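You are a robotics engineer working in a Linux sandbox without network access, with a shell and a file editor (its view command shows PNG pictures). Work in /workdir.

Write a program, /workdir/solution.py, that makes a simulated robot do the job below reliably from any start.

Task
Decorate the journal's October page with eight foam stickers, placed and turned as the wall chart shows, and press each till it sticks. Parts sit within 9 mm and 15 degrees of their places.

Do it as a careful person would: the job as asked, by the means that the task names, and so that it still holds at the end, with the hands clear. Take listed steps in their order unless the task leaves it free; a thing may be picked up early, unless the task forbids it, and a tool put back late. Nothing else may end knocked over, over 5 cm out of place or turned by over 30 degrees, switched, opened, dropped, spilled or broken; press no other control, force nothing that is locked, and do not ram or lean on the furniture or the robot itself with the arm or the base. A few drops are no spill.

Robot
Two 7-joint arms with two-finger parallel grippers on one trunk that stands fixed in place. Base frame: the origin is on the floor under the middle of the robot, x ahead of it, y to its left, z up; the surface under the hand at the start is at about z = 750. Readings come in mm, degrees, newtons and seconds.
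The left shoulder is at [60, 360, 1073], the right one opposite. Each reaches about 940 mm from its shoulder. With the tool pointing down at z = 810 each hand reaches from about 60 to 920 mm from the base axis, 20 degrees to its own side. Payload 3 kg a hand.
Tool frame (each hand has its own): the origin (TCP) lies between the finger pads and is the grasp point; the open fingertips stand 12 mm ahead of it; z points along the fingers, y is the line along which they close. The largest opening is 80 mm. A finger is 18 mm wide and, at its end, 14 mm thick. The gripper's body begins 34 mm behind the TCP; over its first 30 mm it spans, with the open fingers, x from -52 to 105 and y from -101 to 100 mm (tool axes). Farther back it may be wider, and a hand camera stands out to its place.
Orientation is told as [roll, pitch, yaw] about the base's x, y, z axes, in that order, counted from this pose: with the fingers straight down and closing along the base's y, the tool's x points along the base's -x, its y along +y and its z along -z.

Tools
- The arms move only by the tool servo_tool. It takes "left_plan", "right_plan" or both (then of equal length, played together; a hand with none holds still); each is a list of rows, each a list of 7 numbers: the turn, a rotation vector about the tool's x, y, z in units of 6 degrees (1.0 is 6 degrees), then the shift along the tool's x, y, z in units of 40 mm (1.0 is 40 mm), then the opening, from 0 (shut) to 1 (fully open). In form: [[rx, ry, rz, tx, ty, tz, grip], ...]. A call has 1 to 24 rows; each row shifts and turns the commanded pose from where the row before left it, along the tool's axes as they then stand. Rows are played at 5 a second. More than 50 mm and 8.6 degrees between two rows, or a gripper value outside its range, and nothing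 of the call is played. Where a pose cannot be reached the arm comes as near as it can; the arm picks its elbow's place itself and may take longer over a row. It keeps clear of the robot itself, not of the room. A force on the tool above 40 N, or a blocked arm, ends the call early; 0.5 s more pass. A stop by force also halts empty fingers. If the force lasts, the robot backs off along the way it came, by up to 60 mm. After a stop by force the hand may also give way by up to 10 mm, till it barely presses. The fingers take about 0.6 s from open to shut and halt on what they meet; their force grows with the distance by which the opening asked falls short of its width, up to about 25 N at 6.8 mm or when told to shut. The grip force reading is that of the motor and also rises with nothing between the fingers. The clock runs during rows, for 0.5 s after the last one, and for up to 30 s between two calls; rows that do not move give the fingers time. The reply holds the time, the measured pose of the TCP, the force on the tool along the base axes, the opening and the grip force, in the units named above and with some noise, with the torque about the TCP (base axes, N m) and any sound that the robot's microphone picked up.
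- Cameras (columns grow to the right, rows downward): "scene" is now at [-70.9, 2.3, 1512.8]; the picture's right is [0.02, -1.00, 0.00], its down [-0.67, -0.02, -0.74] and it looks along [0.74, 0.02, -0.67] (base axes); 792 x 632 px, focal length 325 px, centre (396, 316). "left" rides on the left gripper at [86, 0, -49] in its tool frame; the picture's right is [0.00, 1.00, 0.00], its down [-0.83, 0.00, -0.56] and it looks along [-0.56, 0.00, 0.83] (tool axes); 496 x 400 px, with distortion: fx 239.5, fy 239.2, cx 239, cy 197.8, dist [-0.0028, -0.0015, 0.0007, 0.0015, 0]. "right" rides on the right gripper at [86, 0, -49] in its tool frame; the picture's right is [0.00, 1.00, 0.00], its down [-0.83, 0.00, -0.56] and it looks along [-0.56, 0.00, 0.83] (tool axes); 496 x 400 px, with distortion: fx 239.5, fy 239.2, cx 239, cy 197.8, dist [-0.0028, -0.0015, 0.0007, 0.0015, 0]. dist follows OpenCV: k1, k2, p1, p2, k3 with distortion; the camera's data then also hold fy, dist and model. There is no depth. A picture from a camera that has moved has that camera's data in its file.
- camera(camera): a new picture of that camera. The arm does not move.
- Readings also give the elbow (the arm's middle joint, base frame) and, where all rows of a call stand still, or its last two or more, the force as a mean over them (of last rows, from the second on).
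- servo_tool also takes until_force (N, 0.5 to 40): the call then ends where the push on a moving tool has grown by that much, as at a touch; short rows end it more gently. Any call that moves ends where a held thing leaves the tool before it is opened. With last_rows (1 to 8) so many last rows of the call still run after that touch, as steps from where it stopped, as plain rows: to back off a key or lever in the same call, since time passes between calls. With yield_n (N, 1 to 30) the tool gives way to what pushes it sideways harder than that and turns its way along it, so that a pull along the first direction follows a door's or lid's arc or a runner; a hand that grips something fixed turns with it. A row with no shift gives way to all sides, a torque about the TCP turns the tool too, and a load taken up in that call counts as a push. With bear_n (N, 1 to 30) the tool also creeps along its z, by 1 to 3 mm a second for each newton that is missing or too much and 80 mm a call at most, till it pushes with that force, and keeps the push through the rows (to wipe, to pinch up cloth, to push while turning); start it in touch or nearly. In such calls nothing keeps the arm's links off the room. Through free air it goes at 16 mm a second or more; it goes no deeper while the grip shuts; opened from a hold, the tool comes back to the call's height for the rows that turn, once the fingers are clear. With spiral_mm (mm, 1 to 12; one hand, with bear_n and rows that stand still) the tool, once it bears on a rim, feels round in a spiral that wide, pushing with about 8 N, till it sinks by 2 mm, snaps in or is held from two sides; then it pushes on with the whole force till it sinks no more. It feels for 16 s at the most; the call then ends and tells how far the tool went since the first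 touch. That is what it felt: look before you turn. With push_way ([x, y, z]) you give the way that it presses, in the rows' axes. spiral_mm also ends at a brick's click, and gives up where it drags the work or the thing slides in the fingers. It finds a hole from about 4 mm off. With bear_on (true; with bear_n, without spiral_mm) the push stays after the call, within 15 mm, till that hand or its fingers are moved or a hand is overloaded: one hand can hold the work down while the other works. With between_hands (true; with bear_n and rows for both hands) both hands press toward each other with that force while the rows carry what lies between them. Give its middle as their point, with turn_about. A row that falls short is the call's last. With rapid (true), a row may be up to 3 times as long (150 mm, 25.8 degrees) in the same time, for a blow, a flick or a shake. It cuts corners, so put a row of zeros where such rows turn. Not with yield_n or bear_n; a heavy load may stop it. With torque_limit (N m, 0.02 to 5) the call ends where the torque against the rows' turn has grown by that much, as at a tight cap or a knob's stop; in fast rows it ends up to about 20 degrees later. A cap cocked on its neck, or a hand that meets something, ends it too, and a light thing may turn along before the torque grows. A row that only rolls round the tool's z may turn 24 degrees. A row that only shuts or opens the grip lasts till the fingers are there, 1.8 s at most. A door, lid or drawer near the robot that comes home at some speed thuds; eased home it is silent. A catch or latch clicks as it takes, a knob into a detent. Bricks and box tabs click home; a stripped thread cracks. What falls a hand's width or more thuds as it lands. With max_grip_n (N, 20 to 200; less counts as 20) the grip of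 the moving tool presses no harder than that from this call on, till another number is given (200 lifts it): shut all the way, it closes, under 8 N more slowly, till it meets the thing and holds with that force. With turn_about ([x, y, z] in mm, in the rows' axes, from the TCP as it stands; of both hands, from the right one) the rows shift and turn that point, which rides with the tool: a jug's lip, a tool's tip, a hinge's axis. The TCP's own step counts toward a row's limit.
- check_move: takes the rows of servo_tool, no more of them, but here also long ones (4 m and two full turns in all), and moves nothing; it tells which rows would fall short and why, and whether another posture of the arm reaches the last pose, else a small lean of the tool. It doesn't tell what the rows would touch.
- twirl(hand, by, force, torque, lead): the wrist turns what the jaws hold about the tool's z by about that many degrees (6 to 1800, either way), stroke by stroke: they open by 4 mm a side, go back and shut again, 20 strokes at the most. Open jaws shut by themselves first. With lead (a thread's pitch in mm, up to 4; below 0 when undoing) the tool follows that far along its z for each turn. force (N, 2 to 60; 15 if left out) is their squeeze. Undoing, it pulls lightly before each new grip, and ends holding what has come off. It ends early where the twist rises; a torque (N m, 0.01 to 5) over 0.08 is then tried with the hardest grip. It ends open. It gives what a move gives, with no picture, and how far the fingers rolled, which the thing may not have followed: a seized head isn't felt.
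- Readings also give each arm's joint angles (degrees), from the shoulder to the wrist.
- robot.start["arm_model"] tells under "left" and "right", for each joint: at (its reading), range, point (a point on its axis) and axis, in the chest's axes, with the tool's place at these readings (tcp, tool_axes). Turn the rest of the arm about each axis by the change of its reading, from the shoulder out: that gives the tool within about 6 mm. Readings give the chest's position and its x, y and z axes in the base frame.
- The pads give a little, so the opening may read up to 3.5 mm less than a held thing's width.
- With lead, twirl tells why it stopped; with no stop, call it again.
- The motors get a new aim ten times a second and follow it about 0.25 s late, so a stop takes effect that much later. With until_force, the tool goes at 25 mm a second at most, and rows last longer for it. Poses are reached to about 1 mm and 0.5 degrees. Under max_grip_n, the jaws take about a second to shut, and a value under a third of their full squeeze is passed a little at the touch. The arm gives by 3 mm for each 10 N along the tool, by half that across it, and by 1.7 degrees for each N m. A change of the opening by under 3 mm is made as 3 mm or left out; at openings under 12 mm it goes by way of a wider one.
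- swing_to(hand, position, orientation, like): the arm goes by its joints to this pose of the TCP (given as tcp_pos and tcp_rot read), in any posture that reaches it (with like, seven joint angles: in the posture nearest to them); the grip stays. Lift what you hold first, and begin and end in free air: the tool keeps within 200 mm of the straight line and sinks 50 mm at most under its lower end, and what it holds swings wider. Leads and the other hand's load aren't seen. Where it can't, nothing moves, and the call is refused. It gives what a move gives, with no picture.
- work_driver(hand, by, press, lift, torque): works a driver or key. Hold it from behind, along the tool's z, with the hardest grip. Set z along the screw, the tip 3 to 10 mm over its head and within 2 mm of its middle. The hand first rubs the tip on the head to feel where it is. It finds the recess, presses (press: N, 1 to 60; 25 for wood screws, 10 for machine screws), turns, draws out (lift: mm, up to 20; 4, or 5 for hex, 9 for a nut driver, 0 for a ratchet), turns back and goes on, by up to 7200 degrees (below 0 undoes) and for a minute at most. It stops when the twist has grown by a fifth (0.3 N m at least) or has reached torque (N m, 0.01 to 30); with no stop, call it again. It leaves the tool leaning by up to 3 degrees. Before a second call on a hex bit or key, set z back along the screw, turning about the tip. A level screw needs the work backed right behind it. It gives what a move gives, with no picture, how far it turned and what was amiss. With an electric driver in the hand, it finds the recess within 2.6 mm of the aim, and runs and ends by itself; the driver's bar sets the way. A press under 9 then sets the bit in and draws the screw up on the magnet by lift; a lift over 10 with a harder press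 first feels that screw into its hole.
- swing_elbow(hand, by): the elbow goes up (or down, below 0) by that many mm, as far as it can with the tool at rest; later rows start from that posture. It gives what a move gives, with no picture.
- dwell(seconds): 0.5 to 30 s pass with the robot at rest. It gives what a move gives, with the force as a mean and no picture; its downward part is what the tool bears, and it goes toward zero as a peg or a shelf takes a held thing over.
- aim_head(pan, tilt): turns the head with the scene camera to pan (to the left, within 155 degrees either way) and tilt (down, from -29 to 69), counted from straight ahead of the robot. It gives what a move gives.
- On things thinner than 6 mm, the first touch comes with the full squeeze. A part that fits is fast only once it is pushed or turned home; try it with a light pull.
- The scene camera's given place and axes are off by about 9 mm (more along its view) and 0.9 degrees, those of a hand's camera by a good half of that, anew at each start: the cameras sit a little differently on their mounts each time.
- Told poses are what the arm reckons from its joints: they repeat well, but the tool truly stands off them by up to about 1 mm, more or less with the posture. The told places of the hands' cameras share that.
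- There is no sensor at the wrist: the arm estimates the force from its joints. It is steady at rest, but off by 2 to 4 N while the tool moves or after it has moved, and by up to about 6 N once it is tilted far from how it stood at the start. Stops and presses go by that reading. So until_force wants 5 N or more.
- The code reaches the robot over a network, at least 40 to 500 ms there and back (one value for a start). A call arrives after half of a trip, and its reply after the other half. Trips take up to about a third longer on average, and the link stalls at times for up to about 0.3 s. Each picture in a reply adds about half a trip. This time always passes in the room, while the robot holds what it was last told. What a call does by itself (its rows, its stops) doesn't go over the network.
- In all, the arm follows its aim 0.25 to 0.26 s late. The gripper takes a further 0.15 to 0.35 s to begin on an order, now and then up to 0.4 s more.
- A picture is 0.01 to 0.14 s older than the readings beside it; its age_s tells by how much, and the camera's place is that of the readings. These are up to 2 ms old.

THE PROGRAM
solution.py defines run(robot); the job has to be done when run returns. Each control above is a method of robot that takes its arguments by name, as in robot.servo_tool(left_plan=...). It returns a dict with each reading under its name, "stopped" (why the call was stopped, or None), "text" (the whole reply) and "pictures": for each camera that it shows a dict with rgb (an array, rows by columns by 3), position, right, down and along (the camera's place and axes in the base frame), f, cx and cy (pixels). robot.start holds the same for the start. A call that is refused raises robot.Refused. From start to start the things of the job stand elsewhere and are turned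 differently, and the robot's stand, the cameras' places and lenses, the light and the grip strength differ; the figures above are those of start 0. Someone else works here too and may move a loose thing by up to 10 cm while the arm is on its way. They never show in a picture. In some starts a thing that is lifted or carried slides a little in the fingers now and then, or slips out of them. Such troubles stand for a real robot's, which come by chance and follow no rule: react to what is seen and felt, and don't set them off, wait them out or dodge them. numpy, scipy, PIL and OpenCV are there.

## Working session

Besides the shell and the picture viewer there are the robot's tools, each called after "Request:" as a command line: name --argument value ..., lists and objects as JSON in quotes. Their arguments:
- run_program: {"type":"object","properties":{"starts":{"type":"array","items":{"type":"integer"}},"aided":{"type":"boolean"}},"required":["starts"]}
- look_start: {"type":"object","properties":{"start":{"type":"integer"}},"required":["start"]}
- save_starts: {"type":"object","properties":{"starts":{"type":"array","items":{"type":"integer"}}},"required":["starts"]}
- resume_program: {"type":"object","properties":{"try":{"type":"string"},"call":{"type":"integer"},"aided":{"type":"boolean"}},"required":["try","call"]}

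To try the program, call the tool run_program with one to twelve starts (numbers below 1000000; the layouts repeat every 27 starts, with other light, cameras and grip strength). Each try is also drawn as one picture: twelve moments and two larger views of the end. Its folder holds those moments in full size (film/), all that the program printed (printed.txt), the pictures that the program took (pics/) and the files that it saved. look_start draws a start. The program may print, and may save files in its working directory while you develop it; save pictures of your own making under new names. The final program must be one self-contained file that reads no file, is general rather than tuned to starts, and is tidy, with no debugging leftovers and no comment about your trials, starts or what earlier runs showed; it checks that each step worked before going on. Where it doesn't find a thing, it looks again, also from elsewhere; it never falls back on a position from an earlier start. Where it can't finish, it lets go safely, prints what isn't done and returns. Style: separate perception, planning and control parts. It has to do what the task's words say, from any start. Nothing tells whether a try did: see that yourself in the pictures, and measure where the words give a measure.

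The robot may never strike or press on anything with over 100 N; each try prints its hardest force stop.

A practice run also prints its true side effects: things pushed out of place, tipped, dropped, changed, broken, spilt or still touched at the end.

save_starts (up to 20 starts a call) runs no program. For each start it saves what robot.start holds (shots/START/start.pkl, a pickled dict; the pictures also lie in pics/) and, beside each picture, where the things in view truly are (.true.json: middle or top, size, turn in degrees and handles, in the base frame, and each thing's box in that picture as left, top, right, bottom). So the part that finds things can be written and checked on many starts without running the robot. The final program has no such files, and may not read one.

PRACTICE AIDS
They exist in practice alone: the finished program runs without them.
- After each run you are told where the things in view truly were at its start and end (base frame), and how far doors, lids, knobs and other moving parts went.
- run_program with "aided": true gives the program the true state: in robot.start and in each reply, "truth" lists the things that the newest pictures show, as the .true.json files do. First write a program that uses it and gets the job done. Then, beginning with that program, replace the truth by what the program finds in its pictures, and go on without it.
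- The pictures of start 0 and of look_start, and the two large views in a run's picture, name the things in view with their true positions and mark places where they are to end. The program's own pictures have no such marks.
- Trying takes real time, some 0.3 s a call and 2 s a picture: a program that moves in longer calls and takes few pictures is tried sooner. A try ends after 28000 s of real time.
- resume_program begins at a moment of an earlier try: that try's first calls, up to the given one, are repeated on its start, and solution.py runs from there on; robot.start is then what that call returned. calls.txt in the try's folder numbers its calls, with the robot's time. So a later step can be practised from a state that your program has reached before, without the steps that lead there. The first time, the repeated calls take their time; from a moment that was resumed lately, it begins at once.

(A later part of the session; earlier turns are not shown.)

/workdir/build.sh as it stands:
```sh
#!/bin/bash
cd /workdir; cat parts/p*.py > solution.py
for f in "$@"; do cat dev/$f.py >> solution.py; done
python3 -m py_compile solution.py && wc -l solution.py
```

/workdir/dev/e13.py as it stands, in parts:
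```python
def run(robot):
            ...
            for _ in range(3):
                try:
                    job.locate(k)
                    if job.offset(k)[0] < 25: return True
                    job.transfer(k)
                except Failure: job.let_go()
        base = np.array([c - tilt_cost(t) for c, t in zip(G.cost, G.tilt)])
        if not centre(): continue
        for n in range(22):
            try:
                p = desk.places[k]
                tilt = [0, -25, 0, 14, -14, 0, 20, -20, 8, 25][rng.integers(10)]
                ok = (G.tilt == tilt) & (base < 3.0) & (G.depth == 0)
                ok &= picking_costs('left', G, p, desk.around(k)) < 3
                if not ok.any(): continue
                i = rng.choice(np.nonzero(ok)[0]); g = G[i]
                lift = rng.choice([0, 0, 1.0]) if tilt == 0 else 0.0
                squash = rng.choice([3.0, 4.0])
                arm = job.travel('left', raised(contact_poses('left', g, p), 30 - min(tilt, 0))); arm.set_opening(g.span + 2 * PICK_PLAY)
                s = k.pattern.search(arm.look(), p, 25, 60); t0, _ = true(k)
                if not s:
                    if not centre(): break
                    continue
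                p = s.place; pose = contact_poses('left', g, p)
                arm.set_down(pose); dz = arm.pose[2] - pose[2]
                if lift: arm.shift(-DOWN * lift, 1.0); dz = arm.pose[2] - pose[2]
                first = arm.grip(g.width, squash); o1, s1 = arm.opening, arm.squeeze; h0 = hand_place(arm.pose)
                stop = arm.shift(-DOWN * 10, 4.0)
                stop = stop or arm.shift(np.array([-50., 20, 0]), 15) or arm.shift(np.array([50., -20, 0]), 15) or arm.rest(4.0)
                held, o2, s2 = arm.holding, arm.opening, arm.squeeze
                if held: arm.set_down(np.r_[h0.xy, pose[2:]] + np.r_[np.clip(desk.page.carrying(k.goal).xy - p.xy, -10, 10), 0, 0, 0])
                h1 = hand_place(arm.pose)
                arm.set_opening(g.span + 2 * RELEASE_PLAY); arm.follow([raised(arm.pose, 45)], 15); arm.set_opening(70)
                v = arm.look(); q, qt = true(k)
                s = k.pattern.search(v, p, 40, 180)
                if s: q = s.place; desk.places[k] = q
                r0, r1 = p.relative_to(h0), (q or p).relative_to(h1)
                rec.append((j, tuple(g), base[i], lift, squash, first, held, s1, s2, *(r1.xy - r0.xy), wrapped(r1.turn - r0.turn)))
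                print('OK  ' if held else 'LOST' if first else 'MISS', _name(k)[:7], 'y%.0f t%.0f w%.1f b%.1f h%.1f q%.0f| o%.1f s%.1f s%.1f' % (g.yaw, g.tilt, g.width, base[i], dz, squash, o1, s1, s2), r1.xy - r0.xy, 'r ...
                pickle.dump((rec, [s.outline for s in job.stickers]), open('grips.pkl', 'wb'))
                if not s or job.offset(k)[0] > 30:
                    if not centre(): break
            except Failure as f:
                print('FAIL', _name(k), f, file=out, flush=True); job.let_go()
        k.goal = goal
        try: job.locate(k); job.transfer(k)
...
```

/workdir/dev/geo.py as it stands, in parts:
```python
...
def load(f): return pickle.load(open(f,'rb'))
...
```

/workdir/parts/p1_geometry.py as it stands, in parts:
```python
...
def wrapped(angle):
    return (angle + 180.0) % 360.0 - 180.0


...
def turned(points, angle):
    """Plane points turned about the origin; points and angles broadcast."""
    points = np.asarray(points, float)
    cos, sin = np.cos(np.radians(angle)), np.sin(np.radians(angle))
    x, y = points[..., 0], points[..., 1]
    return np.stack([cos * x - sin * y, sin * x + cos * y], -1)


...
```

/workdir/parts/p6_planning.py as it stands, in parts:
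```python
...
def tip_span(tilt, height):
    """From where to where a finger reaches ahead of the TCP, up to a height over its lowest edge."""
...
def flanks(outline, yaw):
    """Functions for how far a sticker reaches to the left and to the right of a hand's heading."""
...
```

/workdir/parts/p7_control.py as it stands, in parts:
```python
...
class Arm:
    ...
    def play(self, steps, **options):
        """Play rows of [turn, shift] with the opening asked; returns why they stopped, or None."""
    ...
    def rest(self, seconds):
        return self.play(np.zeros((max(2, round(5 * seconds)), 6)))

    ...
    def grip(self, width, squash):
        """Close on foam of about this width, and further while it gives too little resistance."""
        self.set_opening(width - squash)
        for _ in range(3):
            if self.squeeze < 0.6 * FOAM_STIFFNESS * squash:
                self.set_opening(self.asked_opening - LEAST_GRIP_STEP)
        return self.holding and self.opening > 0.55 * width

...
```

```bash
cd /workdir && for s in 0 2 6 3; do echo "== $s"; cut -c1-110 runs/019_start$s/grips.txt | sed 's/  */ /g' | sort -k2,2 -s; done
```

```text
== 0
OK cheesec y216 t20 w33.7 b1.6 h0.2 q3| o30.6 s3.0 s3.1 [-0.2 -0.2] r0
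OK cheesec y60 t0 w33.7 b1.4 h1.5 q4| o30.8 s2.4 s2.2 [-0.6 -0.9] r-0
OK cheesec y192 t8 w30.4 b2.3 h0.4 q3| o18.2 s1.9 s2.5 [-15. 1.2] r55
OK cheesec y192 t-20 w30.1 b2.6 h0.4 q3| o24.5 s3.4 s3.2 [2.6 0.4] r11
MISS cheesec y102 t20 w23.7 b2.7 h0.4 q3| o11.8 s1.2 s0.1 [-11.6 3.3] r-52
OK cheesec y30 t14 w33.1 b1.7 h0.3 q4| o30.2 s2.4 s2.4 [-0.7 -0.9] r1
OK cheesec y132 t8 w21.3 b0.5 h0.1 q4| o18.2 s4.7 s4.7 [-0.3 -0.6] r-0
MISS cheesec y72 t0 w32.3 b2.9 h1.3 q4| o19.4 s0.8 s0.8 [ 6.3 -0.4] r-44
OK cheesec y312 t0 w21.3 b0.5 h1.3 q3| o19.4 s3.0 s2.3 [-0.1 -0.3] r0
OK cheesec y42 t25 w34.0 b1.1 h-0.1 q4| o31.2 s2.7 s2.7 [-0.2 -0.3] r0
OK cheesec y12 t0 w30.4 b2.3 h0.7 q3| o27.7 s2.2 s1.5 [ 0.1 -0.6] r2
LOST cheesec y192 t20 w30.1 b2.6 h0.5 q3| o21.1 s3.2 s0.0 [-8.3 3.1] r32
OK cheesec y354 t0 w28.0 b2.9 h1.4 q4| o24.9 s2.3 s2.7 [-0.6 -0.5] r0
OK cheesec y306 t8 w21.7 b0.5 h0.4 q4| o18.4 s4.4 s4.1 [-0. 0.1] r-1
MISS cheesec y12 t-14 w30.4 b2.8 h0.6 q3| o18.4 s0.9 s0.1 [17.1 -2.9] r55
OK cheesec y126 t14 w21.6 b0.8 h0.3 q4| o17.1 s7.8 s7.6 [-0.2 -0.8] r0
OK cheesec y300 t0 w22.0 b1.4 h0.4 q3| o19.8 s1.6 s2.3 [-0.6 0.3] r-1
OK cheesec y138 t0 w22.1 b1.4 h0.3 q3| o19.2 s2.8 s2.2 [-1.2 -0.7] r5
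MISS cheesec y192 t25 w29.9 b2.5 h0.1 q4| o17.1 s0.1 s0.1 [-19. 1.] r59
OK cheesec y108 t-14 w23.0 b2.4 h0.0 q4| o19.9 s1.9 s2.2 [2.1 0. ] r-11
OK cheesec y144 t-14 w22.2 b2.3 h0.3 q4| o19.4 s4.4 s4.3 [-0.4 0.4] r0
OK cheesec y282 t-25 w23.6 b2.5 h0.7 q4| o18.8 s4.7 s5.2 [ 2.9 -1. ] r-13
OK chocola y330 t20 w31.8 b0.7 h0.2 q4| o29.1 s2.8 s3.1 [-0. 0.5] r-1
OK chocola y246 t25 w24.6 b1.3 h0.4 q3| o21.7 s3.0 s3.4 [-0.3 0.4] r0
OK chocola y192 t0 w29.5 b1.5 h0.2 q4| o26.2 s4.3 s3.8 [-0.2 0.1] r0
OK chocola y228 t14 w24.4 b0.6 h0.1 q3| o22.0 s2.1 s2.1 [-0.2 0.8] r2
OK chocola y6 t-20 w29.7 b1.2 h0.1 q4| o27.0 s3.6 s3.6 [-0.3 -1.6] r-1
OK chocola y210 t25 w25.6 b2.7 h0.4 q3| o21.5 s3.3 s2.6 [-4. 0.7] r-19
OK chocola y60 t0 w24.6 b0.9 h0.4 q3| o22.4 s2.6 s2.2 [-0.3 -0.3] r0
OK chocola y228 t0 w24.4 b0.8 h0.5 q4| o21.3 s3.4 s3.1 [-0.4 -0.2] r0
LOST chocola y6 t0 w29.7 b1.1 h1.4 q4| o24.3 s20.8 s0.1 [-0.2 0.1] r0
OK chocola y348 t0 w30.4 b0.8 h0.5 q3| o28.1 s3.2 s3.0 [-0.5 0.3] r-0
OK chocola y198 t-14 w29.2 b2.3 h0.5 q3| o27.0 s1.8 s1.9 [-0.7 0.5] r-0
OK chocola y222 t14 w24.9 b0.9 h0.2 q4| o21.9 s2.2 s3.1 [-0.9 0.3] r-5
OK chocola y78 t-20 w24.0 b0.9 h0.4 q4| o21.3 s4.2 s4.1 [ 0.1 -1.2] r-0
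LOST chocola y336 t25 w31.4 b1.3 h0.5 q3| o23.9 s13.1 s0.1 [-3.8 0.3] r-7
OK chocola y228 t14 w24.4 b0.6 h0.3 q3| o21.5 s2.9 s3.1 [-0.6 0.1] r-2
OK chocola y354 t0 w30.0 b0.8 h0.5 q4| o27.0 s4.6 s4.1 [ 1.3 -0.1] r-10
LOST chocola y222 t-25 w24.8 b1.0 h0.2 q3| o18.1 s14.2 s0.0 [-0.1 0. ] r-18
OK chocola y30 t20 w25.8 b2.7 h0.3 q3| o23.4 s2.7 s2.2 [-0.6 -0. ] r0
OK chocola y72 t-25 w24.4 b1.3 h0.4 q4| o21.7 s2.7 s3.1 [ 0.9 -0.5] r1
OK chocola y294 t0 w29.1 b2.9 h0.2 q4| o25.5 s4.0 s4.1 [-6.5 2.5] r28
OK chocola y78 t-14 w24.0 b0.7 h0.2 q3| o21.5 s3.1 s3.4 [ 0.5 -0.8] r1
OK chocola y342 t0 w30.9 b0.7 h0.3 q3| o28.5 s2.6 s2.2 [0.2 0.1] r0
OK ice cre y156 t-14 w43.4 b1.4 h0.4 q4| o36.7 s3.3 s3.5 [ 4.1 -1.4] r-11
OK ice cre y30 t0 w47.2 b1.0 h1.4 q3| o43.9 s2.4 s2.5 [-0.9 0.2] r1
OK ice cre y162 t0 w42.5 b1.0 h1.4 q4| o38.8 s1.9 s1.7 [-0.1 0.6] r-0
LOST ice cre y246 t-25 w45.4 b1.8 h0.4 q3| o39.5 s17.0 s0.0 [ 2.5 -4. ] r10
OK ice cre y0 t20 w40.5 b1.6 h0.6 q3| o37.6 s1.6 s1.5 [-0.5 0.2] r0
LOST ice cre y30 t0 w47.2 b1.0 h0.2 q4| o29.6 s13.7 s0.0 [ 6. -2.] r35
OK ice cre y264 t20 w46.6 b1.5 h0.0 q3| o44.5 s2.1 s2.7 [-0.8 -0.7] r-1
LOST ice cre y156 t0 w43.5 b1.2 h0.5 q3| o32.3 s11.4 s0.0 [4.4 0.2] r-13
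OK ice cre y204 t14 w45.1 b2.7 h0.4 q4| o41.4 s1.8 s1.2 [-1.9 -0.5] r6
LOST ice cre y336 t8 w43.5 b1.2 h0.5 q4| o25.5 s12.3 s0.1 [18.4 1.8] r-20
OK ice cre y318 t-20 w45.8 b1.7 h0.3 q4| o42.2 s1.8 s2.1 [-0.2 0.3] r-0
LOST ice cre y150 t20 w44.4 b1.8 h0.1 q3| o31.2 s2.5 s0.0 [-9.3 -0.6] r-24
OK ice cre y240 t0 w45.3 b0.6 h0.2 q4| o42.2 s4.3 s4.2 [-0.7 -2.3] r-0
OK ice cre y324 t20 w45.1 b1.6 h0.4 q4| o41.0 s2.0 s1.4 [-0. -0.4] r-0
OK ice cre y66 t-20 w45.5 b1.8 h0.7 q4| o42.8 s4.3 s4.5 [0.6 1.2] r-2
OK ice cre y186 t-14 w42.8 b2.9 h0.4 q3| o33.8 s9.7 s1.3 [ 0.1 -0.4] r3
OK ice cre y54 t25 w45.9 b1.4 h0.2 q4| o42.6 s3.8 s4.0 [0.1 1.7] r-0
OK ice cre y72 t0 w46.3 b2.0 h0.4 q4| o43.3 s4.7 s3.8 [0.1 1.4] r-2
OK ice cre y258 t14 w46.6 b1.7 h0.3 q4| o43.5 s4.1 s4.3 [-0.9 -1. ] r-1
OK ice cre y288 t25 w49.7 b2.5 h0.2 q3| o43.9 s3.2 s2.6 [-0.1 -0.2] r0
OK ice cre y72 t0 w46.3 b2.0 h0.3 q4| o43.5 s4.2 s4.0 [0.6 1.6] r-1
LOST ice cre y174 t20 w41.9 b1.8 h0.5 q3| o31.2 s13.1 s0.1 [-3.7 0.2] r7
== 2
LOST cheesec y6 t-25 w28.5 b2.4 h0.6 q3| o20.1 s6.0 s0.0 [ 6.5 -4.3] r26
OK cheesec y180 t0 w28.0 b2.7 h0.6 q4| o24.3 s2.4 s2.8 [-0.3 0.2] r0
OK cheesec y216 t8 w33.3 b0.9 h0.4 q4| o30.0 s2.7 s2.8 [-1.3 -1.6] r2
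OK cheesec y300 t8 w21.9 b1.5 h0.4 q3| o19.6 s2.4 s1.9 [-0.1 -1. ] r-0
OK cheesec y42 t-14 w33.6 b0.7 h0.6 q4| o29.3 s2.9 s4.1 [ 0.6 -1.3] r1
OK cheesec y342 t0 w26.1 b3.0 h0.8 q3| o23.6 s2.0 s1.9 [-0.2 -0.8] r1
OK cheesec y228 t25 w33.8 b0.8 h0.5 q4| o30.2 s2.5 s3.1 [-0.1 -0.4] r0
OK cheesec y216 t0 w33.3 b0.8 h0.6 q4| o29.8 s2.2 s2.8 [-0.2 -0.8] r-0
OK cheesec y318 t0 w22.1 b1.4 h0.6 q4| o18.6 s3.4 s3.0 [ 0.1 -0.6] r2
MISS cheesec y240 t-20 w33.3 b2.8 h0.4 q4| o20.1 s0.1 s0.1 [35.2 3.3] r-95
OK cheesec y186 t-14 w28.6 b2.4 h0.6 q3| o24.1 s2.8 s2.6 [ 2.6 -0.2] r14
OK cheesec y354 t14 w27.6 b2.7 h0.7 q4| o23.2 s4.4 s3.8 [-0.1 0.1] r-0
OK cheesec y36 t-25 w33.3 b2.2 h1.0 q3| o30.8 s2.0 s2.0 [ 0.2 -1.9] r4
OK cheesec y294 t0 w22.4 b2.3 h0.4 q4| o19.2 s3.2 s3.4 [ 0.3 -0.2] r-3
OK cheesec y234 t8 w33.5 b0.9 h0.5 q3| o29.6 s2.6 s2.9 [ 0.4 -0.4] r-0
MISS cheesec y54 t0 w33.5 b0.9 h0.6 q4| o19.9 s0.1 s0.1 [ 77.7 -19.2] r44
OK cupcake y312 t0 w32.3 b0.6 h0.5 q3| o28.1 s2.6 s3.2 [-0.2 -0.3] r0
MISS cupcake y66 t-14 w33.9 b1.0 h0.9 q3| o22.0 s0.1 s0.1 [10.3 -2.2] r40
OK cupcake y132 t-20 w32.3 b0.8 h0.5 q3| o29.4 s1.4 s2.0 [ 0.1 -0.6] r-0
OK cupcake y114 t14 w31.1 b0.9 h0.7 q4| o26.0 s4.0 s3.2 [-0.1 -0.2] r0
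OK cupcake y132 t14 w32.3 b0.6 h0.8 q4| o28.7 s2.2 s2.5 [-0.4 -0.4] r0
OK cupcake y180 t20 w26.1 b2.1 h0.4 q3| o23.4 s2.2 s2.5 [ 0.4 -0.1] r-0
OK cupcake y156 t0 w31.3 b1.9 h0.9 q4| o18.1 s3.9 s4.3 [-15.8 -1.8] r-50
OK cupcake y318 t-14 w32.4 b0.6 h0.2 q4| o28.7 s2.1 s2.2 [-0.1 -0.3] r-0
LOST cupcake y12 t-20 w24.8 b1.0 h0.5 q3| o22.0 s2.0 s0.0 [3.2 0.6] r-3
OK cupcake y12 t8 w25.4 b0.7 h0.4 q3| o23.0 s1.8 s1.5 [-0.3 -0.6] r-0
OK cupcake y192 t-25 w24.7 b1.0 h0.3 q4| o21.3 s3.2 s3.3 [ 0.9 -0.9] r1
OK cupcake y66 t20 w33.9 b1.3 h0.5 q3| o31.4 s1.7 s1.6 [ 0. -0.8] r1
LOST cupcake y78 t20 w33.9 b1.1 h0.6 q3| o24.3 s14.6 s0.1 [-0.7 -0.2] r0
OK cupcake y318 t25 w32.4 b0.9 h0.5 q3| o28.5 s2.4 s2.7 [-1.5 0.1] r0
LOST cupcake y252 t-14 w34.1 b0.8 h0.3 q3| o29.1 s3.9 s0.0 [-0.1 -1. ] r-0
OK cupcake y156 t14 w31.3 b3.0 h0.6 q4| o27.6 s2.4 s2.5 [-0.1 -0.4] r-0
MISS cupcake y324 t0 w32.3 b0.8 h0.6 q4| o19.2 s0.0 s0.1 [22.2 -0.8] r-68
OK cupcake y72 t14 w34.1 b0.8 h0.5 q4| o30.8 s2.2 s2.1 [-0.2 -0.1] r0
MISS cupcake y234 t8 w32.7 b1.9 h0.4 q4| o19.6 s0.0 s0.0 [-16.1 1.2] r54
OK cupcake y276 t-25 w30.8 b1.4 h0.6 q4| o27.2 s2.1 s1.9 [ 4.4 -2.1] r-10
MISS cupcake y234 t0 w32.7 b2.0 h4.1 q4| o19.2 s0.2 s0.0 [-0.8 -0.3] r-0
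OK macaron y240 t-14 w42.8 b1.6 h0.4 q4| o39.3 s2.4 s2.0 [ 0.1 -0.8] r0
MISS macaron y240 t0 w42.7 b1.0 h0.3 q4| o28.7 s0.0 s0.0 [-13.7 0.3] r41
OK macaron y264 t0 w43.5 b0.4 h0.7 q3| o38.4 s3.6 s3.9 [0.3 0.1] r4
OK macaron y0 t25 w23.5 b0.6 h0.4 q3| o21.1 s3.0 s3.1 [-0.3 -0.1] r-0
OK macaron y186 t14 w24.4 b1.0 h0.5 q3| o21.5 s1.6 s1.8 [-1.1 -0.3] r5
MISS macaron y246 t0 w43.1 b0.9 h0.7 q4| o29.6 s0.1 s0.1 [54.2 0.3] r127
OK macaron y234 t0 w42.1 b1.8 h0.8 q4| o38.4 s1.8 s2.4 [-0.1 -0.2] r0
OK macaron y264 t25 w43.6 b0.8 h0.4 q4| o32.9 s13.6 s1.8 [ 0.4 -0.7] r1
LOST macaron y354 t0 w24.7 b1.9 h0.6 q3| o19.8 s4.9 s0.1 [3.8 0.1] r-4
OK macaron y66 t-20 w43.1 b1.2 h0.8 q4| o39.5 s2.2 s2.0 [ 0.3 -0.3] r-0
OK macaron y6 t8 w24.7 b2.2 h0.7 q4| o21.3 s2.7 s3.1 [-1. -0.5] r5
OK macaron y186 t20 w24.3 b1.0 h0.3 q3| o21.5 s1.9 s1.7 [-0.3 0.4] r3
OK macaron y174 t25 w24.2 b1.0 h0.6 q3| o21.3 s2.4 s2.3 [-0.6 -0.9] r-3
OK macaron y78 t20 w43.2 b0.7 h0.7 q3| o39.1 s2.6 s2.9 [-0.4 -0.4] r0
OK macaron y192 t-25 w25.2 b2.2 h0.8 q4| o21.5 s2.6 s2.3 [ 2.2 -1.6] r13
OK macaron y252 t25 w43.0 b0.6 h0.7 q4| o38.4 s2.4 s3.4 [-0.5 -0.5] r-0
OK macaron y270 t-14 w43.5 b0.4 h0.0 q4| o39.9 s2.3 s2.5 [ 0.2 -1.1] r0
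MISS macaron y60 t14 w42.8 b1.6 h0.2 q3| o30.0 s0.0 s0.0 [-28.8 -2. ] r89
OK macaron y96 t20 w44.2 b0.8 h0.4 q4| o40.7 s2.6 s2.5 [-0.4 -1.1] r0
OK macaron y174 t8 w24.8 b1.9 h0.6 q3| o21.9 s1.6 s1.1 [-1.8 0.1] r-6
== 6
OK cheesec y312 t0 w21.3 b0.4 h1.7 q3| o18.5 s3.9 s3.5 [-0.7 0.1] r0
OK cheesec y186 t-25 w29.0 b2.7 h0.4 q4| o25.7 s2.2 s2.5 [1.1 1. ] r4
MISS cheesec y18 t14 w31.2 b2.9 h0.8 q4| o17.8 s0.1 s0.0 [-17.4 -0.7] r57
OK cheesec y120 t14 w22.1 b1.5 h1.0 q4| o19.1 s3.7 s3.5 [0. 0.1] r-1
OK cheesec y216 t0 w33.4 b0.8 h1.0 q3| o30.7 s2.3 s2.3 [-0.1 0.6] r1
MISS cheesec y216 t-25 w33.4 b1.7 h0.7 q3| o20.8 s0.1 s0.1 [15.2 -0.1] r51
OK cheesec y228 t14 w33.8 b0.6 h0.8 q4| o30.7 s2.4 s2.6 [0.2 0.8] r-0
OK cheesec y324 t14 w22.1 b2.3 h1.0 q3| o19.8 s2.7 s3.2 [-0.1 -0.3] r-0
OK cheesec y300 t-14 w22.1 b1.5 h1.0 q3| o19.1 s3.4 s3.8 [-0.1 0.8] r-1
OK cheesec y192 t0 w30.1 b2.2 h1.1 q4| o26.1 s3.7 s3.4 [-0.8 0.2] r1
OK cheesec y42 t0 w33.7 b0.6 h1.0 q3| o31.0 s1.7 s2.0 [-0.5 -0.3] r1
LOST cheesec y222 t0 w33.7 b0.6 h0.9 q3| o24.8 s10.8 s0.1 [-7.3 2.2] r35
LOST cheesec y108 t-25 w22.9 b2.1 h0.5 q4| o14.9 s19.1 s0.0 [4. 2.4] r-17
OK cheesec y54 t8 w33.7 b0.9 h0.6 q3| o30.7 s2.3 s2.7 [ 0.3 -0.2] r-0
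OK cheesec y234 t0 w33.7 b0.9 h1.6 q3| o31.4 s2.4 s1.6 [-0.4 0.7] r-0
OK cheesec y252 t0 w31.6 b3.0 h0.8 q3| o28.7 s2.2 s1.9 [-1.1 0.9] r-5
LOST cheesec y24 t14 w32.2 b2.8 h0.7 q4| o19.8 s2.7 s0.1 [-10.3 0.4] r32
LOST cheesec y12 t-25 w29.8 b2.5 h0.8 q4| o23.8 s2.3 s0.0 [ 5.8 -2.5] r28
LOST cheesec y246 t0 w32.6 b2.2 h0.8 q4| o20.5 s4.7 s0.0 [7.3 1.8] r-37
OK cheesec y42 t0 w33.7 b0.6 h0.9 q4| o30.7 s3.2 s3.0 [ 0.2 -0.7] r-0
OK cheesec y216 t14 w33.4 b0.8 h0.8 q3| o30.4 s2.8 s2.2 [-0.7 0.6] r1
OK ice lol y180 t0 w31.0 b1.1 h0.9 q3| o29.0 s2.6 s2.3 [-0.5 0.5] r-3
OK ice lol y24 t-20 w32.5 b1.0 h1.0 q3| o29.4 s2.7 s2.6 [ 0.9 -0.6] r0
OK ice lol y192 t14 w32.2 b1.2 h0.9 q4| o23.8 s15.1 s2.7 [-0.6 0.1] r1
MISS ice lol y204 t0 w32.4 b0.8 h1.8 q3| o19.5 s0.0 s0.0 [38.7 12.1] r144
OK ice lol y228 t-20 w32.5 b0.6 h0.7 q4| o29.0 s2.4 s2.7 [0.3 0. ] r0
OK ice lol y18 t-14 w32.4 b1.0 h0.7 q4| o29.0 s3.4 s3.5 [-0.3 0.4] r1
OK ice lol y204 t0 w32.4 b0.8 h2.2 q4| o29.0 s3.3 s3.5 [-0.1 0.1] r-0
OK ice lol y240 t25 w32.7 b0.8 h1.1 q4| o29.0 s2.5 s2.4 [-0.4 0.4] r0
OK ice lol y222 t-20 w32.4 b0.6 h0.4 q3| o30.0 s1.9 s2.2 [ 0.3 -0.3] r-0
OK ice lol y330 t-20 w30.1 b1.0 h0.7 q4| o27.1 s2.6 s2.8 [0.1 0.4] r0
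OK ice lol y48 t0 w32.4 b0.3 h1.9 q4| o28.4 s3.5 s3.5 [-0.5 -0.3] r-0
OK ice lol y246 t0 w33.2 b0.6 h2.0 q4| o29.4 s2.8 s2.7 [-0.7 0.8] r1
OK ice lol y66 t0 w33.2 b0.6 h0.8 q3| o23.4 s16.1 s3.3 [2.5 0.2] r13
OK ice lol y18 t-20 w32.4 b1.2 h0.7 q3| o30.0 s1.9 s2.2 [0.2 0.8] r1
OK ice lol y336 t8 w30.0 b0.6 h0.8 q3| o27.7 s1.7 s1.5 [-0.4 -0.3] r0
OK ice lol y12 t8 w32.1 b1.0 h1.0 q4| o27.1 s6.7 s6.1 [-0.3 -0.6] r0
LOST ice lol y6 t-20 w31.7 b1.9 h0.8 q4| o22.4 s11.3 s0.0 [ 6.8 -1.3] r17
OK ice lol y36 t0 w32.3 b0.4 h2.3 q3| o29.4 s2.8 s2.4 [-0.2 0. ] r-0
OK ice lol y6 t0 w31.6 b1.2 h2.3 q4| o23.4 s15.8 s3.2 [-0.3 -0.4] r-0
OK ice lol y144 t-20 w29.9 b1.6 h0.8 q4| o26.7 s2.6 s2.9 [-0.2 -0. ] r1
OK ice lol y132 t14 w28.9 b1.5 h0.8 q3| o26.4 s1.9 s1.8 [-0.2 -0. ] r0
OK strawbe y324 t0 w26.1 b0.5 h0.9 q3| o21.4 s2.8 s3.2 [-0. 0.3] r-1
LOST strawbe y234 t25 w28.2 b2.3 h0.8 q3| o20.8 s1.5 s0.2 [-6.1 -0.9] r28
OK strawbe y276 t-20 w30.8 b2.0 h0.9 q4| o27.1 s2.0 s1.8 [-0.4 -0.8] r-0
OK strawbe y0 t-25 w25.5 b0.7 h0.8 q3| o18.2 s10.1 s10.4 [-0.5 0.5] r0
OK strawbe y204 t0 w25.6 b0.4 h1.2 q3| o16.2 s18.3 s4.5 [-0.3 -1. ] r-0
OK strawbe y300 t25 w27.7 b1.6 h0.8 q3| o23.4 s2.4 s2.3 [-1.9 -0.4] r-8
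OK strawbe y168 t-25 w26.1 b0.7 h0.6 q4| o22.4 s2.0 s1.9 [0.5 0.1] r-3
LOST strawbe y318 t0 w26.3 b0.7 h1.7 q3| o20.5 s26.5 s0.0 [-1.7 -0.4] r-7
LOST strawbe y54 t-14 w28.3 b2.2 h0.7 q4| o17.2 s15.9 s0.2 [1.6 1. ] r15
OK strawbe y30 t0 w25.6 b0.6 h1.8 q4| o21.8 s1.9 s1.8 [0. 0.6] r5
LOST strawbe y336 t20 w26.1 b0.6 h0.8 q4| o17.2 s13.5 s0.1 [-0.6 0.5] r0
OK strawbe y0 t-14 w25.5 b0.4 h0.7 q4| o22.1 s2.6 s2.3 [-0.1 0.3] r-0
LOST strawbe y162 t25 w26.1 b0.7 h0.7 q4| o17.5 s14.4 s0.1 [1.9 0.2] r11
OK strawbe y144 t0 w26.1 b0.5 h0.7 q3| o21.4 s1.8 s2.8 [-0.5 0.2] r-3
OK strawbe y288 t14 w28.7 b2.3 h0.7 q3| o26.1 s1.5 s1.4 [-0. -0.5] r0
OK strawbe y258 t0 w30.9 b0.7 h0.9 q3| o28.4 s1.5 s1.3 [ 0.1 -0. ] r0
LOST strawbe y138 t14 w26.3 b1.0 h0.6 q4| o17.5 s14.5 s0.0 [0.1 0.3] r-4
OK strawbe y354 t0 w25.9 b0.5 h0.7 q4| o22.1 s2.2 s1.7 [-0.6 -0.3] r-0
OK strawbe y174 t20 w25.9 b0.6 h0.6 q3| o16.5 s17.9 s4.0 [-0. 0.7] r-1
OK strawbe y168 t14 w26.1 b0.5 h1.1 q3| o16.5 s17.5 s3.7 [ 0.3 -0.2] r-1
MISS strawbe y276 t0 w30.7 b0.9 h0.8 q4| o17.2 s0.1 s0.0 [22.5 1.6] r-59
OK strawbe y12 t0 w25.8 b0.4 h0.6 q3| o21.4 s2.8 s2.7 [0.9 0.3] r5
== 3
OK ice lol y12 t14 w32.4 b1.2 h1.7 q4| o23.4 s15.0 s2.8 [-0.4 -0.7] r0
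OK ice lol y246 t0 w32.8 b0.6 h1.7 q4| o29.1 s1.8 s1.8 [-1.2 -0.5] r7
OK ice lol y252 t0 w33.1 b0.7 h1.4 q4| o29.4 s2.3 s2.4 [-0. -0.9] r-1
OK ice lol y204 t-14 w32.6 b0.9 h1.3 q4| o29.4 s2.3 s2.4 [0.1 0.4] r-0
LOST ice lol y330 t0 w30.3 b0.8 h1.5 q3| o20.8 s18.7 s0.0 [-1.5 -1.2] r6
OK ice lol y264 t-14 w32.9 b1.1 h1.5 q4| o29.4 s2.2 s2.3 [-0.2 -0.5] r-0
OK ice lol y216 t-14 w32.0 b0.6 h1.1 q4| o28.1 s3.3 s3.2 [ 0.5 -1. ] r0
OK ice lol y294 t-14 w28.4 b0.7 h1.5 q3| o23.4 s4.5 s4.6 [1. 0.2] r-4
OK ice lol y60 t-14 w32.5 b0.7 h2.0 q3| o29.9 s1.8 s1.4 [0.2 0.1] r-0
OK ice lol y234 t20 w32.0 b0.5 h1.3 q4| o28.6 s2.8 s2.5 [-0.2 -0.2] r0
OK ice lol y210 t-14 w32.4 b0.8 h1.3 q4| o29.4 s2.9 s2.6 [-0.3 -0.6] r0
OK ice lol y12 t0 w32.4 b1.2 h1.9 q3| o26.5 s2.4 s2.7 [ 7.5 -2.3] r29
OK ice lol y246 t-25 w32.9 b1.1 h1.1 q4| o29.4 s2.3 s2.2 [ 0.5 -0.2] r-0
OK ice lol y288 t-20 w28.7 b1.6 h1.8 q3| o25.7 s1.4 s1.8 [ 2.6 -0.6] r-10
OK ice lol y156 t0 w30.3 b0.7 h1.5 q3| o27.3 s1.7 s1.3 [ 1.7 -0.3] r0
OK ice lol y144 t20 w30.2 b1.4 h1.6 q4| o26.5 s2.6 s2.9 [-0.5 -0.2] r-1
LOST ice lol y126 t-14 w28.2 b1.0 h1.3 q4| o19.8 s15.9 s0.1 [ 3.2 -1.5] r5
MISS ice lol y258 t0 w33.1 b0.8 h2.0 q4| o19.5 s0.0 s0.0 [-27.2 3.1] r-103
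OK ice lol y264 t-20 w33.0 b1.3 h1.4 q3| o27.6 s4.8 s4.4 [-0.3 -0.5] r-1
OK ice lol y18 t25 w32.7 b1.3 h1.8 q3| o27.6 s4.9 s5.3 [-0.4 0.6] r1
OK ice lol y126 t-14 w28.2 b1.0 h2.0 q3| o20.3 s13.9 s1.9 [-2.3 0.1] r3
OK ice lol y48 t14 w32.0 b0.4 h1.6 q3| o29.1 s2.2 s2.1 [0. 0.] r-0
OK macaron y282 t8 w44.3 b0.6 h1.3 q3| o41.6 s1.7 s1.3 [-0.7 0.3] r-0
OK macaron y72 t8 w43.0 b0.5 h1.7 q4| o39.5 s2.3 s3.1 [-0.4 -0.8] r-0
OK macaron y258 t14 w43.3 b0.6 h1.5 q3| o38.0 s3.7 s4.3 [-1.5 0.6] r4
OK macaron y276 t0 w44.1 b0.4 h2.6 q3| o41.6 s1.7 s1.6 [-0.8 -0.2] r-0
OK macaron y0 t0 w23.5 b-0.2 h1.5 q4| o20.8 s3.7 s3.3 [-0.2 -0.7] r-0
LOST macaron y294 t0 w43.7 b1.4 h1.5 q3| o41.1 s1.5 s0.7 [-0.6 -1. ] r-1
LOST macaron y186 t0 w24.8 b2.1 h2.4 q4| o16.6 s16.8 s0.1 [-5.2 -0.1] r6
OK macaron y48 t0 w40.8 b2.9 h1.8 q4| o37.4 s2.6 s2.2 [-0.6 -1.1] r1
OK macaron y240 t-14 w42.7 b1.6 h1.4 q3| o40.0 s1.4 s1.8 [-0. -0.2] r0
OK macaron y186 t14 w24.5 b1.0 h1.4 q4| o21.1 s3.2 s3.8 [-0.8 -0.5] r5
OK macaron y174 t8 w24.8 b2.0 h1.2 q4| o20.5 s4.0 s3.5 [-2.7 -0.6] r-6
OK macaron y246 t20 w43.0 b1.2 h1.4 q3| o40.6 s1.5 s1.8 [-0.3 -0.7] r0
OK macaron y252 t25 w43.0 b0.7 h1.4 q4| o39.3 s3.2 s2.4 [-0.5 -0.4] r-0
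OK macaron y66 t0 w43.0 b0.9 h1.9 q4| o36.9 s5.5 s5.7 [-0.5 -0.3] r-0
OK macaron y264 t25 w43.6 b0.9 h1.6 q4| o40.3 s2.1 s2.2 [-0.4 -0.5] r0
OK macaron y186 t8 w24.8 b2.1 h1.4 q3| o20.8 s3.5 s3.3 [-2.2 0.4] r5
OK macaron y252 t-14 w43.0 b0.6 h1.2 q4| o37.2 s4.8 s6.0 [ 0.2 -0.1] r0
OK macaron y258 t-14 w43.3 b0.6 h1.5 q3| o40.6 s2.0 s1.5 [ 0.2 -0.3] r1
OK macaron y252 t14 w43.0 b0.6 h1.6 q4| o39.5 s2.6 s2.7 [-0.3 -0.1] r0
OK macaron y348 t-25 w25.1 b2.1 h1.6 q4| o19.5 s6.2 s6.5 [ 3.7 -0.4] r-17
OK macaron y270 t-25 w43.5 b0.6 h0.8 q3| o41.1 s2.0 s2.0 [ 0.5 -0.5] r0
LOST macaron y264 t25 w43.6 b0.9 h1.5 q3| o39.0 s4.2 s0.0 [ 0. -1.7] r1
```

```bash
cd /workdir && cat runs/019_start{0,2,6,3}/log.txt | grep ' grip ' | awk '{for(i=1;i<=NF;i++){if($i=="grip"){w=$(i+1);q=$(i+2)}; if($i=="open")o=$(i+1); if($i=="asked")a=$(i+1); if($i=="sq")s=$(i+1)}; n=int((w-q-a)/3.1+0.5); if(q<5 && n>0) printf "%d: w%.0f q%d o-a %.1f s%.1f\n", n,w,q,o-a,s}' | sort -s -k1,1 | paste - - - - | column -t | head -40; sed -n 1,3p runs/019_start6/calls.txt; grep -n "s 17.9\|sq 17.9" runs/019_start6/log.txt | cut -c1-220
```

```text
1 3.0 s servo_tool
2 6.0 s servo_tool
3 7.9 s servo_tool
300:2466.4 c1218  STOP stopped in row 3 (left hand): the held thing left the tool; the comman left pose [ 573.7  226.5  772.  -146.5   20. ] F [1.4 0.9 0.7] open 16.5 asked 19.8 sq 17.9 elbow [ 289  340 1305]
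301:2466.4 c1218   grip 25.91 3.00 -> True left pose [ 573.7  226.5  772.  -146.5   20. ] F [1.4 0.9 0.7] open 16.5 asked 19.8 sq 17.9 elbow [ 289  340 1305]bash: column: command not found
```

```bash
cd /workdir && cat runs/019_start{0,2,6,3}/log.txt | grep -B1 ' grip ' | grep -v '^--' | awk '/STOP/{st=$0; sub(/.*STOP stopped in /,"",st); st=substr(st,1,5) substr(st,19,20); for(i=1;i<=NF;i++){if($i=="open")so=$(i+1); if($i=="asked")sa=$(i+1); if($i=="sq")ss=$(i+1)}; next} / grip /{for(i=1;i<=NF;i++){if($i=="grip"){w=$(i+1);q=$(i+2)}; if($i=="open")o=$(i+1); if($i=="asked")a=$(i+1); if($i=="sq")s=$(i+1)}; n=int((w-q-a)/3.1+0.5); if(st!="" || s>9) printf "n%d w%.0f q%d o-a %.1f s%.1f | %s %s %s\n", n,w,q,o-a,s,st,so-sa,ss} {st="";so=0;sa=0;ss=""}' | sort -s -k1,1 | head -70
```

```text
n0 w25 q3 o-a 0.1 s3.0 | row 4 the held thing left 0.1 3.0
n0 w30 q4 o-a -1.4 s20.8 | row 6 the held thing left -1.4 20.8
n0 w31 q3 o-a -4.5 s13.1 | row 3 the held thing left -4.5 13.1
n0 w24 q3 o-a 0.1 s2.9 | row 5 the held thing left 0.1 2.9
n0 w25 q3 o-a -3.7 s14.2 | row 4 the held thing left -3.7 14.2
n0 w47 q3 o-a -0.3 s2.4 | row 4 the held thing left -0.3 2.4
n0 w45 q3 o-a -2.9 s17.0 | row 6 the held thing left -2.9 17.0
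n0 w40 q3 o-a 0.1 s1.6 | row 6 the held thing left 0.1 1.6
n0 w45 q4 o-a -0.1 s2.0 | row 5 the held thing left -0.1 2.0
n0 w43 q3 o-a -6.0 s9.7 | row 4 the held thing left -6 9.7
n0 w32 q4 o-a 3.0 s6.0 | row 1: the force on the t 3 6.0
n0 w34 q3 o-a -0.1 s3.0 | row 5 the held thing left -0.1 3.0
n0 w22 q3 o-a 0.8 s1.6 | row 6 the held thing left 0.8 1.6
n0 w22 q3 o-a 0.1 s2.8 | row 4 the held thing left 0.1 2.8
n0 w24 q4 o-a -0.8 s4.7 | row 4 the held thing left -0.8 4.7
n0 w34 q4 o-a -0.3 s2.9 | row 4 the held thing left -0.3 2.9
n0 w34 q4 o-a -0.5 s3.7 | row 3 the held thing left -0.5 3.7
n0 w28 q4 o-a -0.4 s4.4 | row 4 the held thing left -0.4 4.4
n0 w34 q3 o-a -0.9 s2.6 | row 3 the held thing left -0.9 2.6
n0 w24 q3 o-a 0.1 s1.6 | row 3 the held thing left 0.1 1.6
n0 w44 q4 o-a -6.7 s13.6 | row 4 the held thing left -6.7 13.6
n0 w25 q3 o-a -1.9 s4.9 | row 3 the held thing left -1.9 4.9
n0 w24 q3 o-a 0.2 s1.9 | row 3 the held thing left 0.2 1.9
n0 w24 q3 o-a 0.1 s2.4 | row 4 the held thing left 0.1 2.4
n0 w43 q3 o-a -1.1 s2.6 | row 3 the held thing left -1.1 2.6
n0 w43 q4 o-a -0.6 s2.4 | row 3 the held thing left -0.6 2.4
n0 w25 q3 o-a 0.1 s1.6 | row 4 the held thing left 0.1 1.6
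n0 w44 q4 o-a -0.9 s3.2 | row 3 the held thing left -0.9 3.2
n0 w32 q3 o-a -1.2 s2.6 | row 3 the held thing left -1.2 2.6
n0 w32 q3 o-a 0.1 s1.4 | row 4 the held thing left 0.1 1.4
n0 w31 q4 o-a -1.1 s4.0 | row 4 the held thing left -1.1 4.0
n0 w26 q3 o-a 0.3 s2.2 | row 5 the held thing left 0.3 2.2
n0 w34 q3 o-a -6.6 s14.6 | row 3 the held thing left -6.6 14.6
n0 w32 q3 o-a -0.9 s2.4 | row 2 the held thing left -0.9 2.4
n0 w34 q3 o-a -2.0 s3.9 | row 4 the held thing left -2 3.9
n0 w22 q3 o-a 0.0 s3.4 | row 5 the held thing left 0 3.4
n0 w30 q4 o-a 0.0 s3.7 | row 4 the held thing left 0 3.7
n0 w34 q3 o-a -5.9 s10.8 | row 3 the held thing left -5.9 10.8
n0 w23 q4 o-a -4.0 s19.1 | row 3 the held thing left -4 19.1
n0 w34 q3 o-a 0.0 s2.3 | row 3 the held thing left 0 2.3
n0 w32 q3 o-a 0.1 s2.2 | row 3 the held thing left 0.1 2.2
n0 w33 q4 o-a -8.1 s4.7 | row 2 the held thing left -8.1 4.7
n0 w33 q3 o-a 0.0 s2.8 | row 5 the held thing left 0 2.8
n0 w33 q7 o-a -2.6 s19.6 | row 6: the held thing lef -2.6 19.6
n0 w32 q3 o-a -0.1 s2.7 | row 4 the held thing left -0.1 2.7
n0 w32 q4 o-a -4.4 s15.1 | row 3 the held thing left -4.4 15.1
n0 w30 q4 o-a -4.1 s15.2 | row 3 the held thing left -4.1 15.2
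n0 w32 q4 o-a 0.0 s3.5 | row 4 the held thing left 0 3.5
n0 w33 q4 o-a 0.2 s2.8 | row 5 the held thing left 0.2 2.8
n0 w32 q4 o-a -1.0 s6.7 | row 3 the held thing left -1 6.7
n0 w32 q4 o-a -5.3 s11.3 | row 2 the held thing left -5.3 11.3
n0 w32 q3 o-a 0.1 s2.8 | row 4 the held thing left 0.1 2.8
n0 w32 q4 o-a -4.2 s15.8 | row 5 the held thing left -4.2 15.8
n0 w31 q4 o-a 0.3 s2.0 | row 4 the held thing left 0.3 2.0
n0 w26 q4 o-a -4.9 s13.5 | row 2 the held thing left -4.9 13.5
n0 w26 q4 o-a -4.6 s14.4 | row 3 the held thing left -4.6 14.4
n0 w26 q4 o-a -4.8 s14.5 | row 4 the held thing left -4.8 14.5
n0 w29 q7 o-a 2.0 s17.1 |  0 
n0 w25 q4 o-a -4.2 s16.8 | row 3 the held thing left -4.2 16.8
n0 w25 q4 o-a -0.3 s4.0 | row 4 the held thing left -0.3 4.0
n0 w44 q4 o-a 0.7 s2.1 | row 6 the held thing left 0.7 2.1
n0 w44 q3 o-a -1.6 s4.2 | row 4 the held thing left -1.6 4.2
n0 w32 q4 o-a -5.0 s15.0 | row 5 the held thing left -5 15.0
n0 w33 q4 o-a 0.3 s1.8 | row 6 the held thing left 0.3 1.8
n0 w33 q4 o-a 0.3 s2.3 | row 5 the held thing left 0.3 2.3
n0 w29 q3 o-a 0.0 s1.4 | row 5 the held thing left 0 1.4
n0 w30 q3 o-a 0.0 s1.7 | row 4 the held thing left 0 1.7
n0 w30 q4 o-a 0.3 s2.6 | row 5 the held thing left 0.3 2.6
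n0 w28 q4 o-a -4.4 s15.9 | row 4 the held thing left -4.4 15.9
n0 w28 q3 o-a -4.9 s13.9 | row 4 the held thing left -4.9 13.9
```

```bash
cd /workdir && cat > dev/t_fit.py <<'EOF'
import sys; exec(open('/workdir/dev/lib.py').read())
from scipy.optimize import minimize
rows=[]
for f in sys.argv[1:]:
    rec,outs=pickle.load(open(f,'rb'))
    for j,g,base,lift,squash,first,held,s1,s2,dx,dy,r,*more in rec:
        x,y,yaw,tilt,depth,span,width,cost=g; o=outs[j]
        mid=turned([x,y],-yaw); pad=np.linspace(*tip_span(tilt,2.5),13); c=mid[0]+pad.mean()
        def w(dy,ds):
            l,rr=flanks(o,yaw+dy); c2=turned(turned([c,mid[1]],yaw),-yaw-dy)[0]; st=c2+ds+pad-pad.mean()
            return l(st).max()+rr(st).max()
        w0=w(0,0)
        feats=[base]+[w0-min(w(a,s) for a in np.linspace(-A,A,7) for s in (-S,0,S)) for A,S in ((10,0),(20,0),(30,0),(45,0),(0,4),(0,8),(16,4),(30,6))]+[w0,abs(tilt),np.ptp(pad)]
        bad=(not first) or abs(r)>12 or np.hypot(dx,dy)>6
        rows.append(feats+[bad])
R=np.array(rows,float); y=R[:,-1]; print(len(y),y.mean())
N='base l10 l20 l30 l45 s4 s8 l16s4 l30s6 w tilt pad'.split()
def fit(c):
    X=np.c_[np.ones(len(y)),R[:,c]]
    f=lambda b:np.sum(np.logaddexp(0,X@b)-y*(X@b))
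    r=minimize(f,np.zeros(X.shape[1])); return r.fun,r.x
print('null',fit([])[0])
from itertools import combinations
for k in (1,2,3):
    res=sorted(((fit(list(c)),c) for c in combinations(range(len(N)),k)),key=lambda t:t[0][0])
    for (l,b),c in res[:4]: print('%.1f'%l,[N[i] for i in c],b)
np.save('/tmp/R.npy',R)
EOF
python3 dev/t_fit.py runs/019_start*/grips.pkl
```

```text
231 0.18614718614718614
null 111.01579714368066
91.5 ['l10'] [-3.39  2.09]
97.3 ['base'] [-3.24  1.18]
97.6 ['l20'] [-2.69  0.64]
100.7 ['l16s4'] [-2.57  0.49]
90.5 ['base', 'l10'] [-3.68  0.45  1.67]
90.5 ['l10', 'w'] [-2.27  2.23 -0.04]
90.9 ['l10', 's4'] [-3.49  2.03  0.49]
91.1 ['l10', 'tilt'] [-3.67  2.16  0.02]
90.0 ['l10', 'l16s4', 'w'] [-1.84  1.88  0.2  -0.06]
90.1 ['base', 'l10', 'w'] [-2.85  0.33  1.87 -0.03]
90.1 ['l10', 's8', 'w'] [-2.34  2.2   0.11 -0.04]
90.1 ['l10', 's4', 'w'] [-2.43  2.15  0.43 -0.04]
```

```bash
cd /workdir && python3 - <<'EOF'
import numpy as np
R=np.load('/tmp/R.npy'); y=R[:,-1]
for a,b in ((0,.1),(.1,.2),(.2,.3),(.3,.45),(.45,.6),(.6,.8),(.8,1.1),(1.1,1.5),(1.5,9)):
    m=(R[:,1]>=a)&(R[:,1]<b); print(a,b,m.sum(),int(y[m].sum()))
EOF
python3 - <<'EOF'
s=open('/workdir/dev/e13.py').read()
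s=s.replace("lift = rng.choice([0, 0, 1.0]) if tilt == 0 else 0.0","lift = 0.0; two, slow = n % 2, n // 2 % 2")
s=s.replace("squash = rng.choice([3.0, 4.0])","squash = 4.0")
s=s.replace("first = arm.grip(g.width, squash); o1","first, story = close(arm, g.width, two, slow); o1")
s=s.replace("arm.rest(4.0)","arm.rest(2.0)")
s=s.replace("*(r1.xy - r0.xy), wrapped(r1.turn - r0.turn)))","*(r1.xy - r0.xy), wrapped(r1.turn - r0.turn), two, slow, story))")
s=s.replace("range(22)","range(24)")
s='''
def close(arm, width, two, slow):
    story = []
    def go(o):
        arm.asked_opening = float(o)
        for _ in range(5):
            stop = arm.play(np.zeros((6, 6)), max_grip_n=20 if slow else 200)
            story.append((round(o - width, 1), bool(stop), round(arm.opening - o, 1), arm.squeeze))
            if not stop: break
    if two: go(width + 1.6); go(width - 1.6)
    go(width - (4.8 if two else 4.5))
    if arm.squeeze < 1.8: go(arm.asked_opening - 3.2)
    return arm.holding and arm.opening > 0.55 * width, story
'''+s
open('/workdir/dev/e14.py','w').write(s)
EOF
./build.sh debug e14
```

```text
0 0.1 26 0
0.1 0.2 15 1
0.2 0.3 11 0
0.3 0.45 21 2
0.45 0.6 20 1
0.6 0.8 47 7
0.8 1.1 32 7
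1.1 1.5 37 12
1.5 9 22 13
1787 solution.py
```

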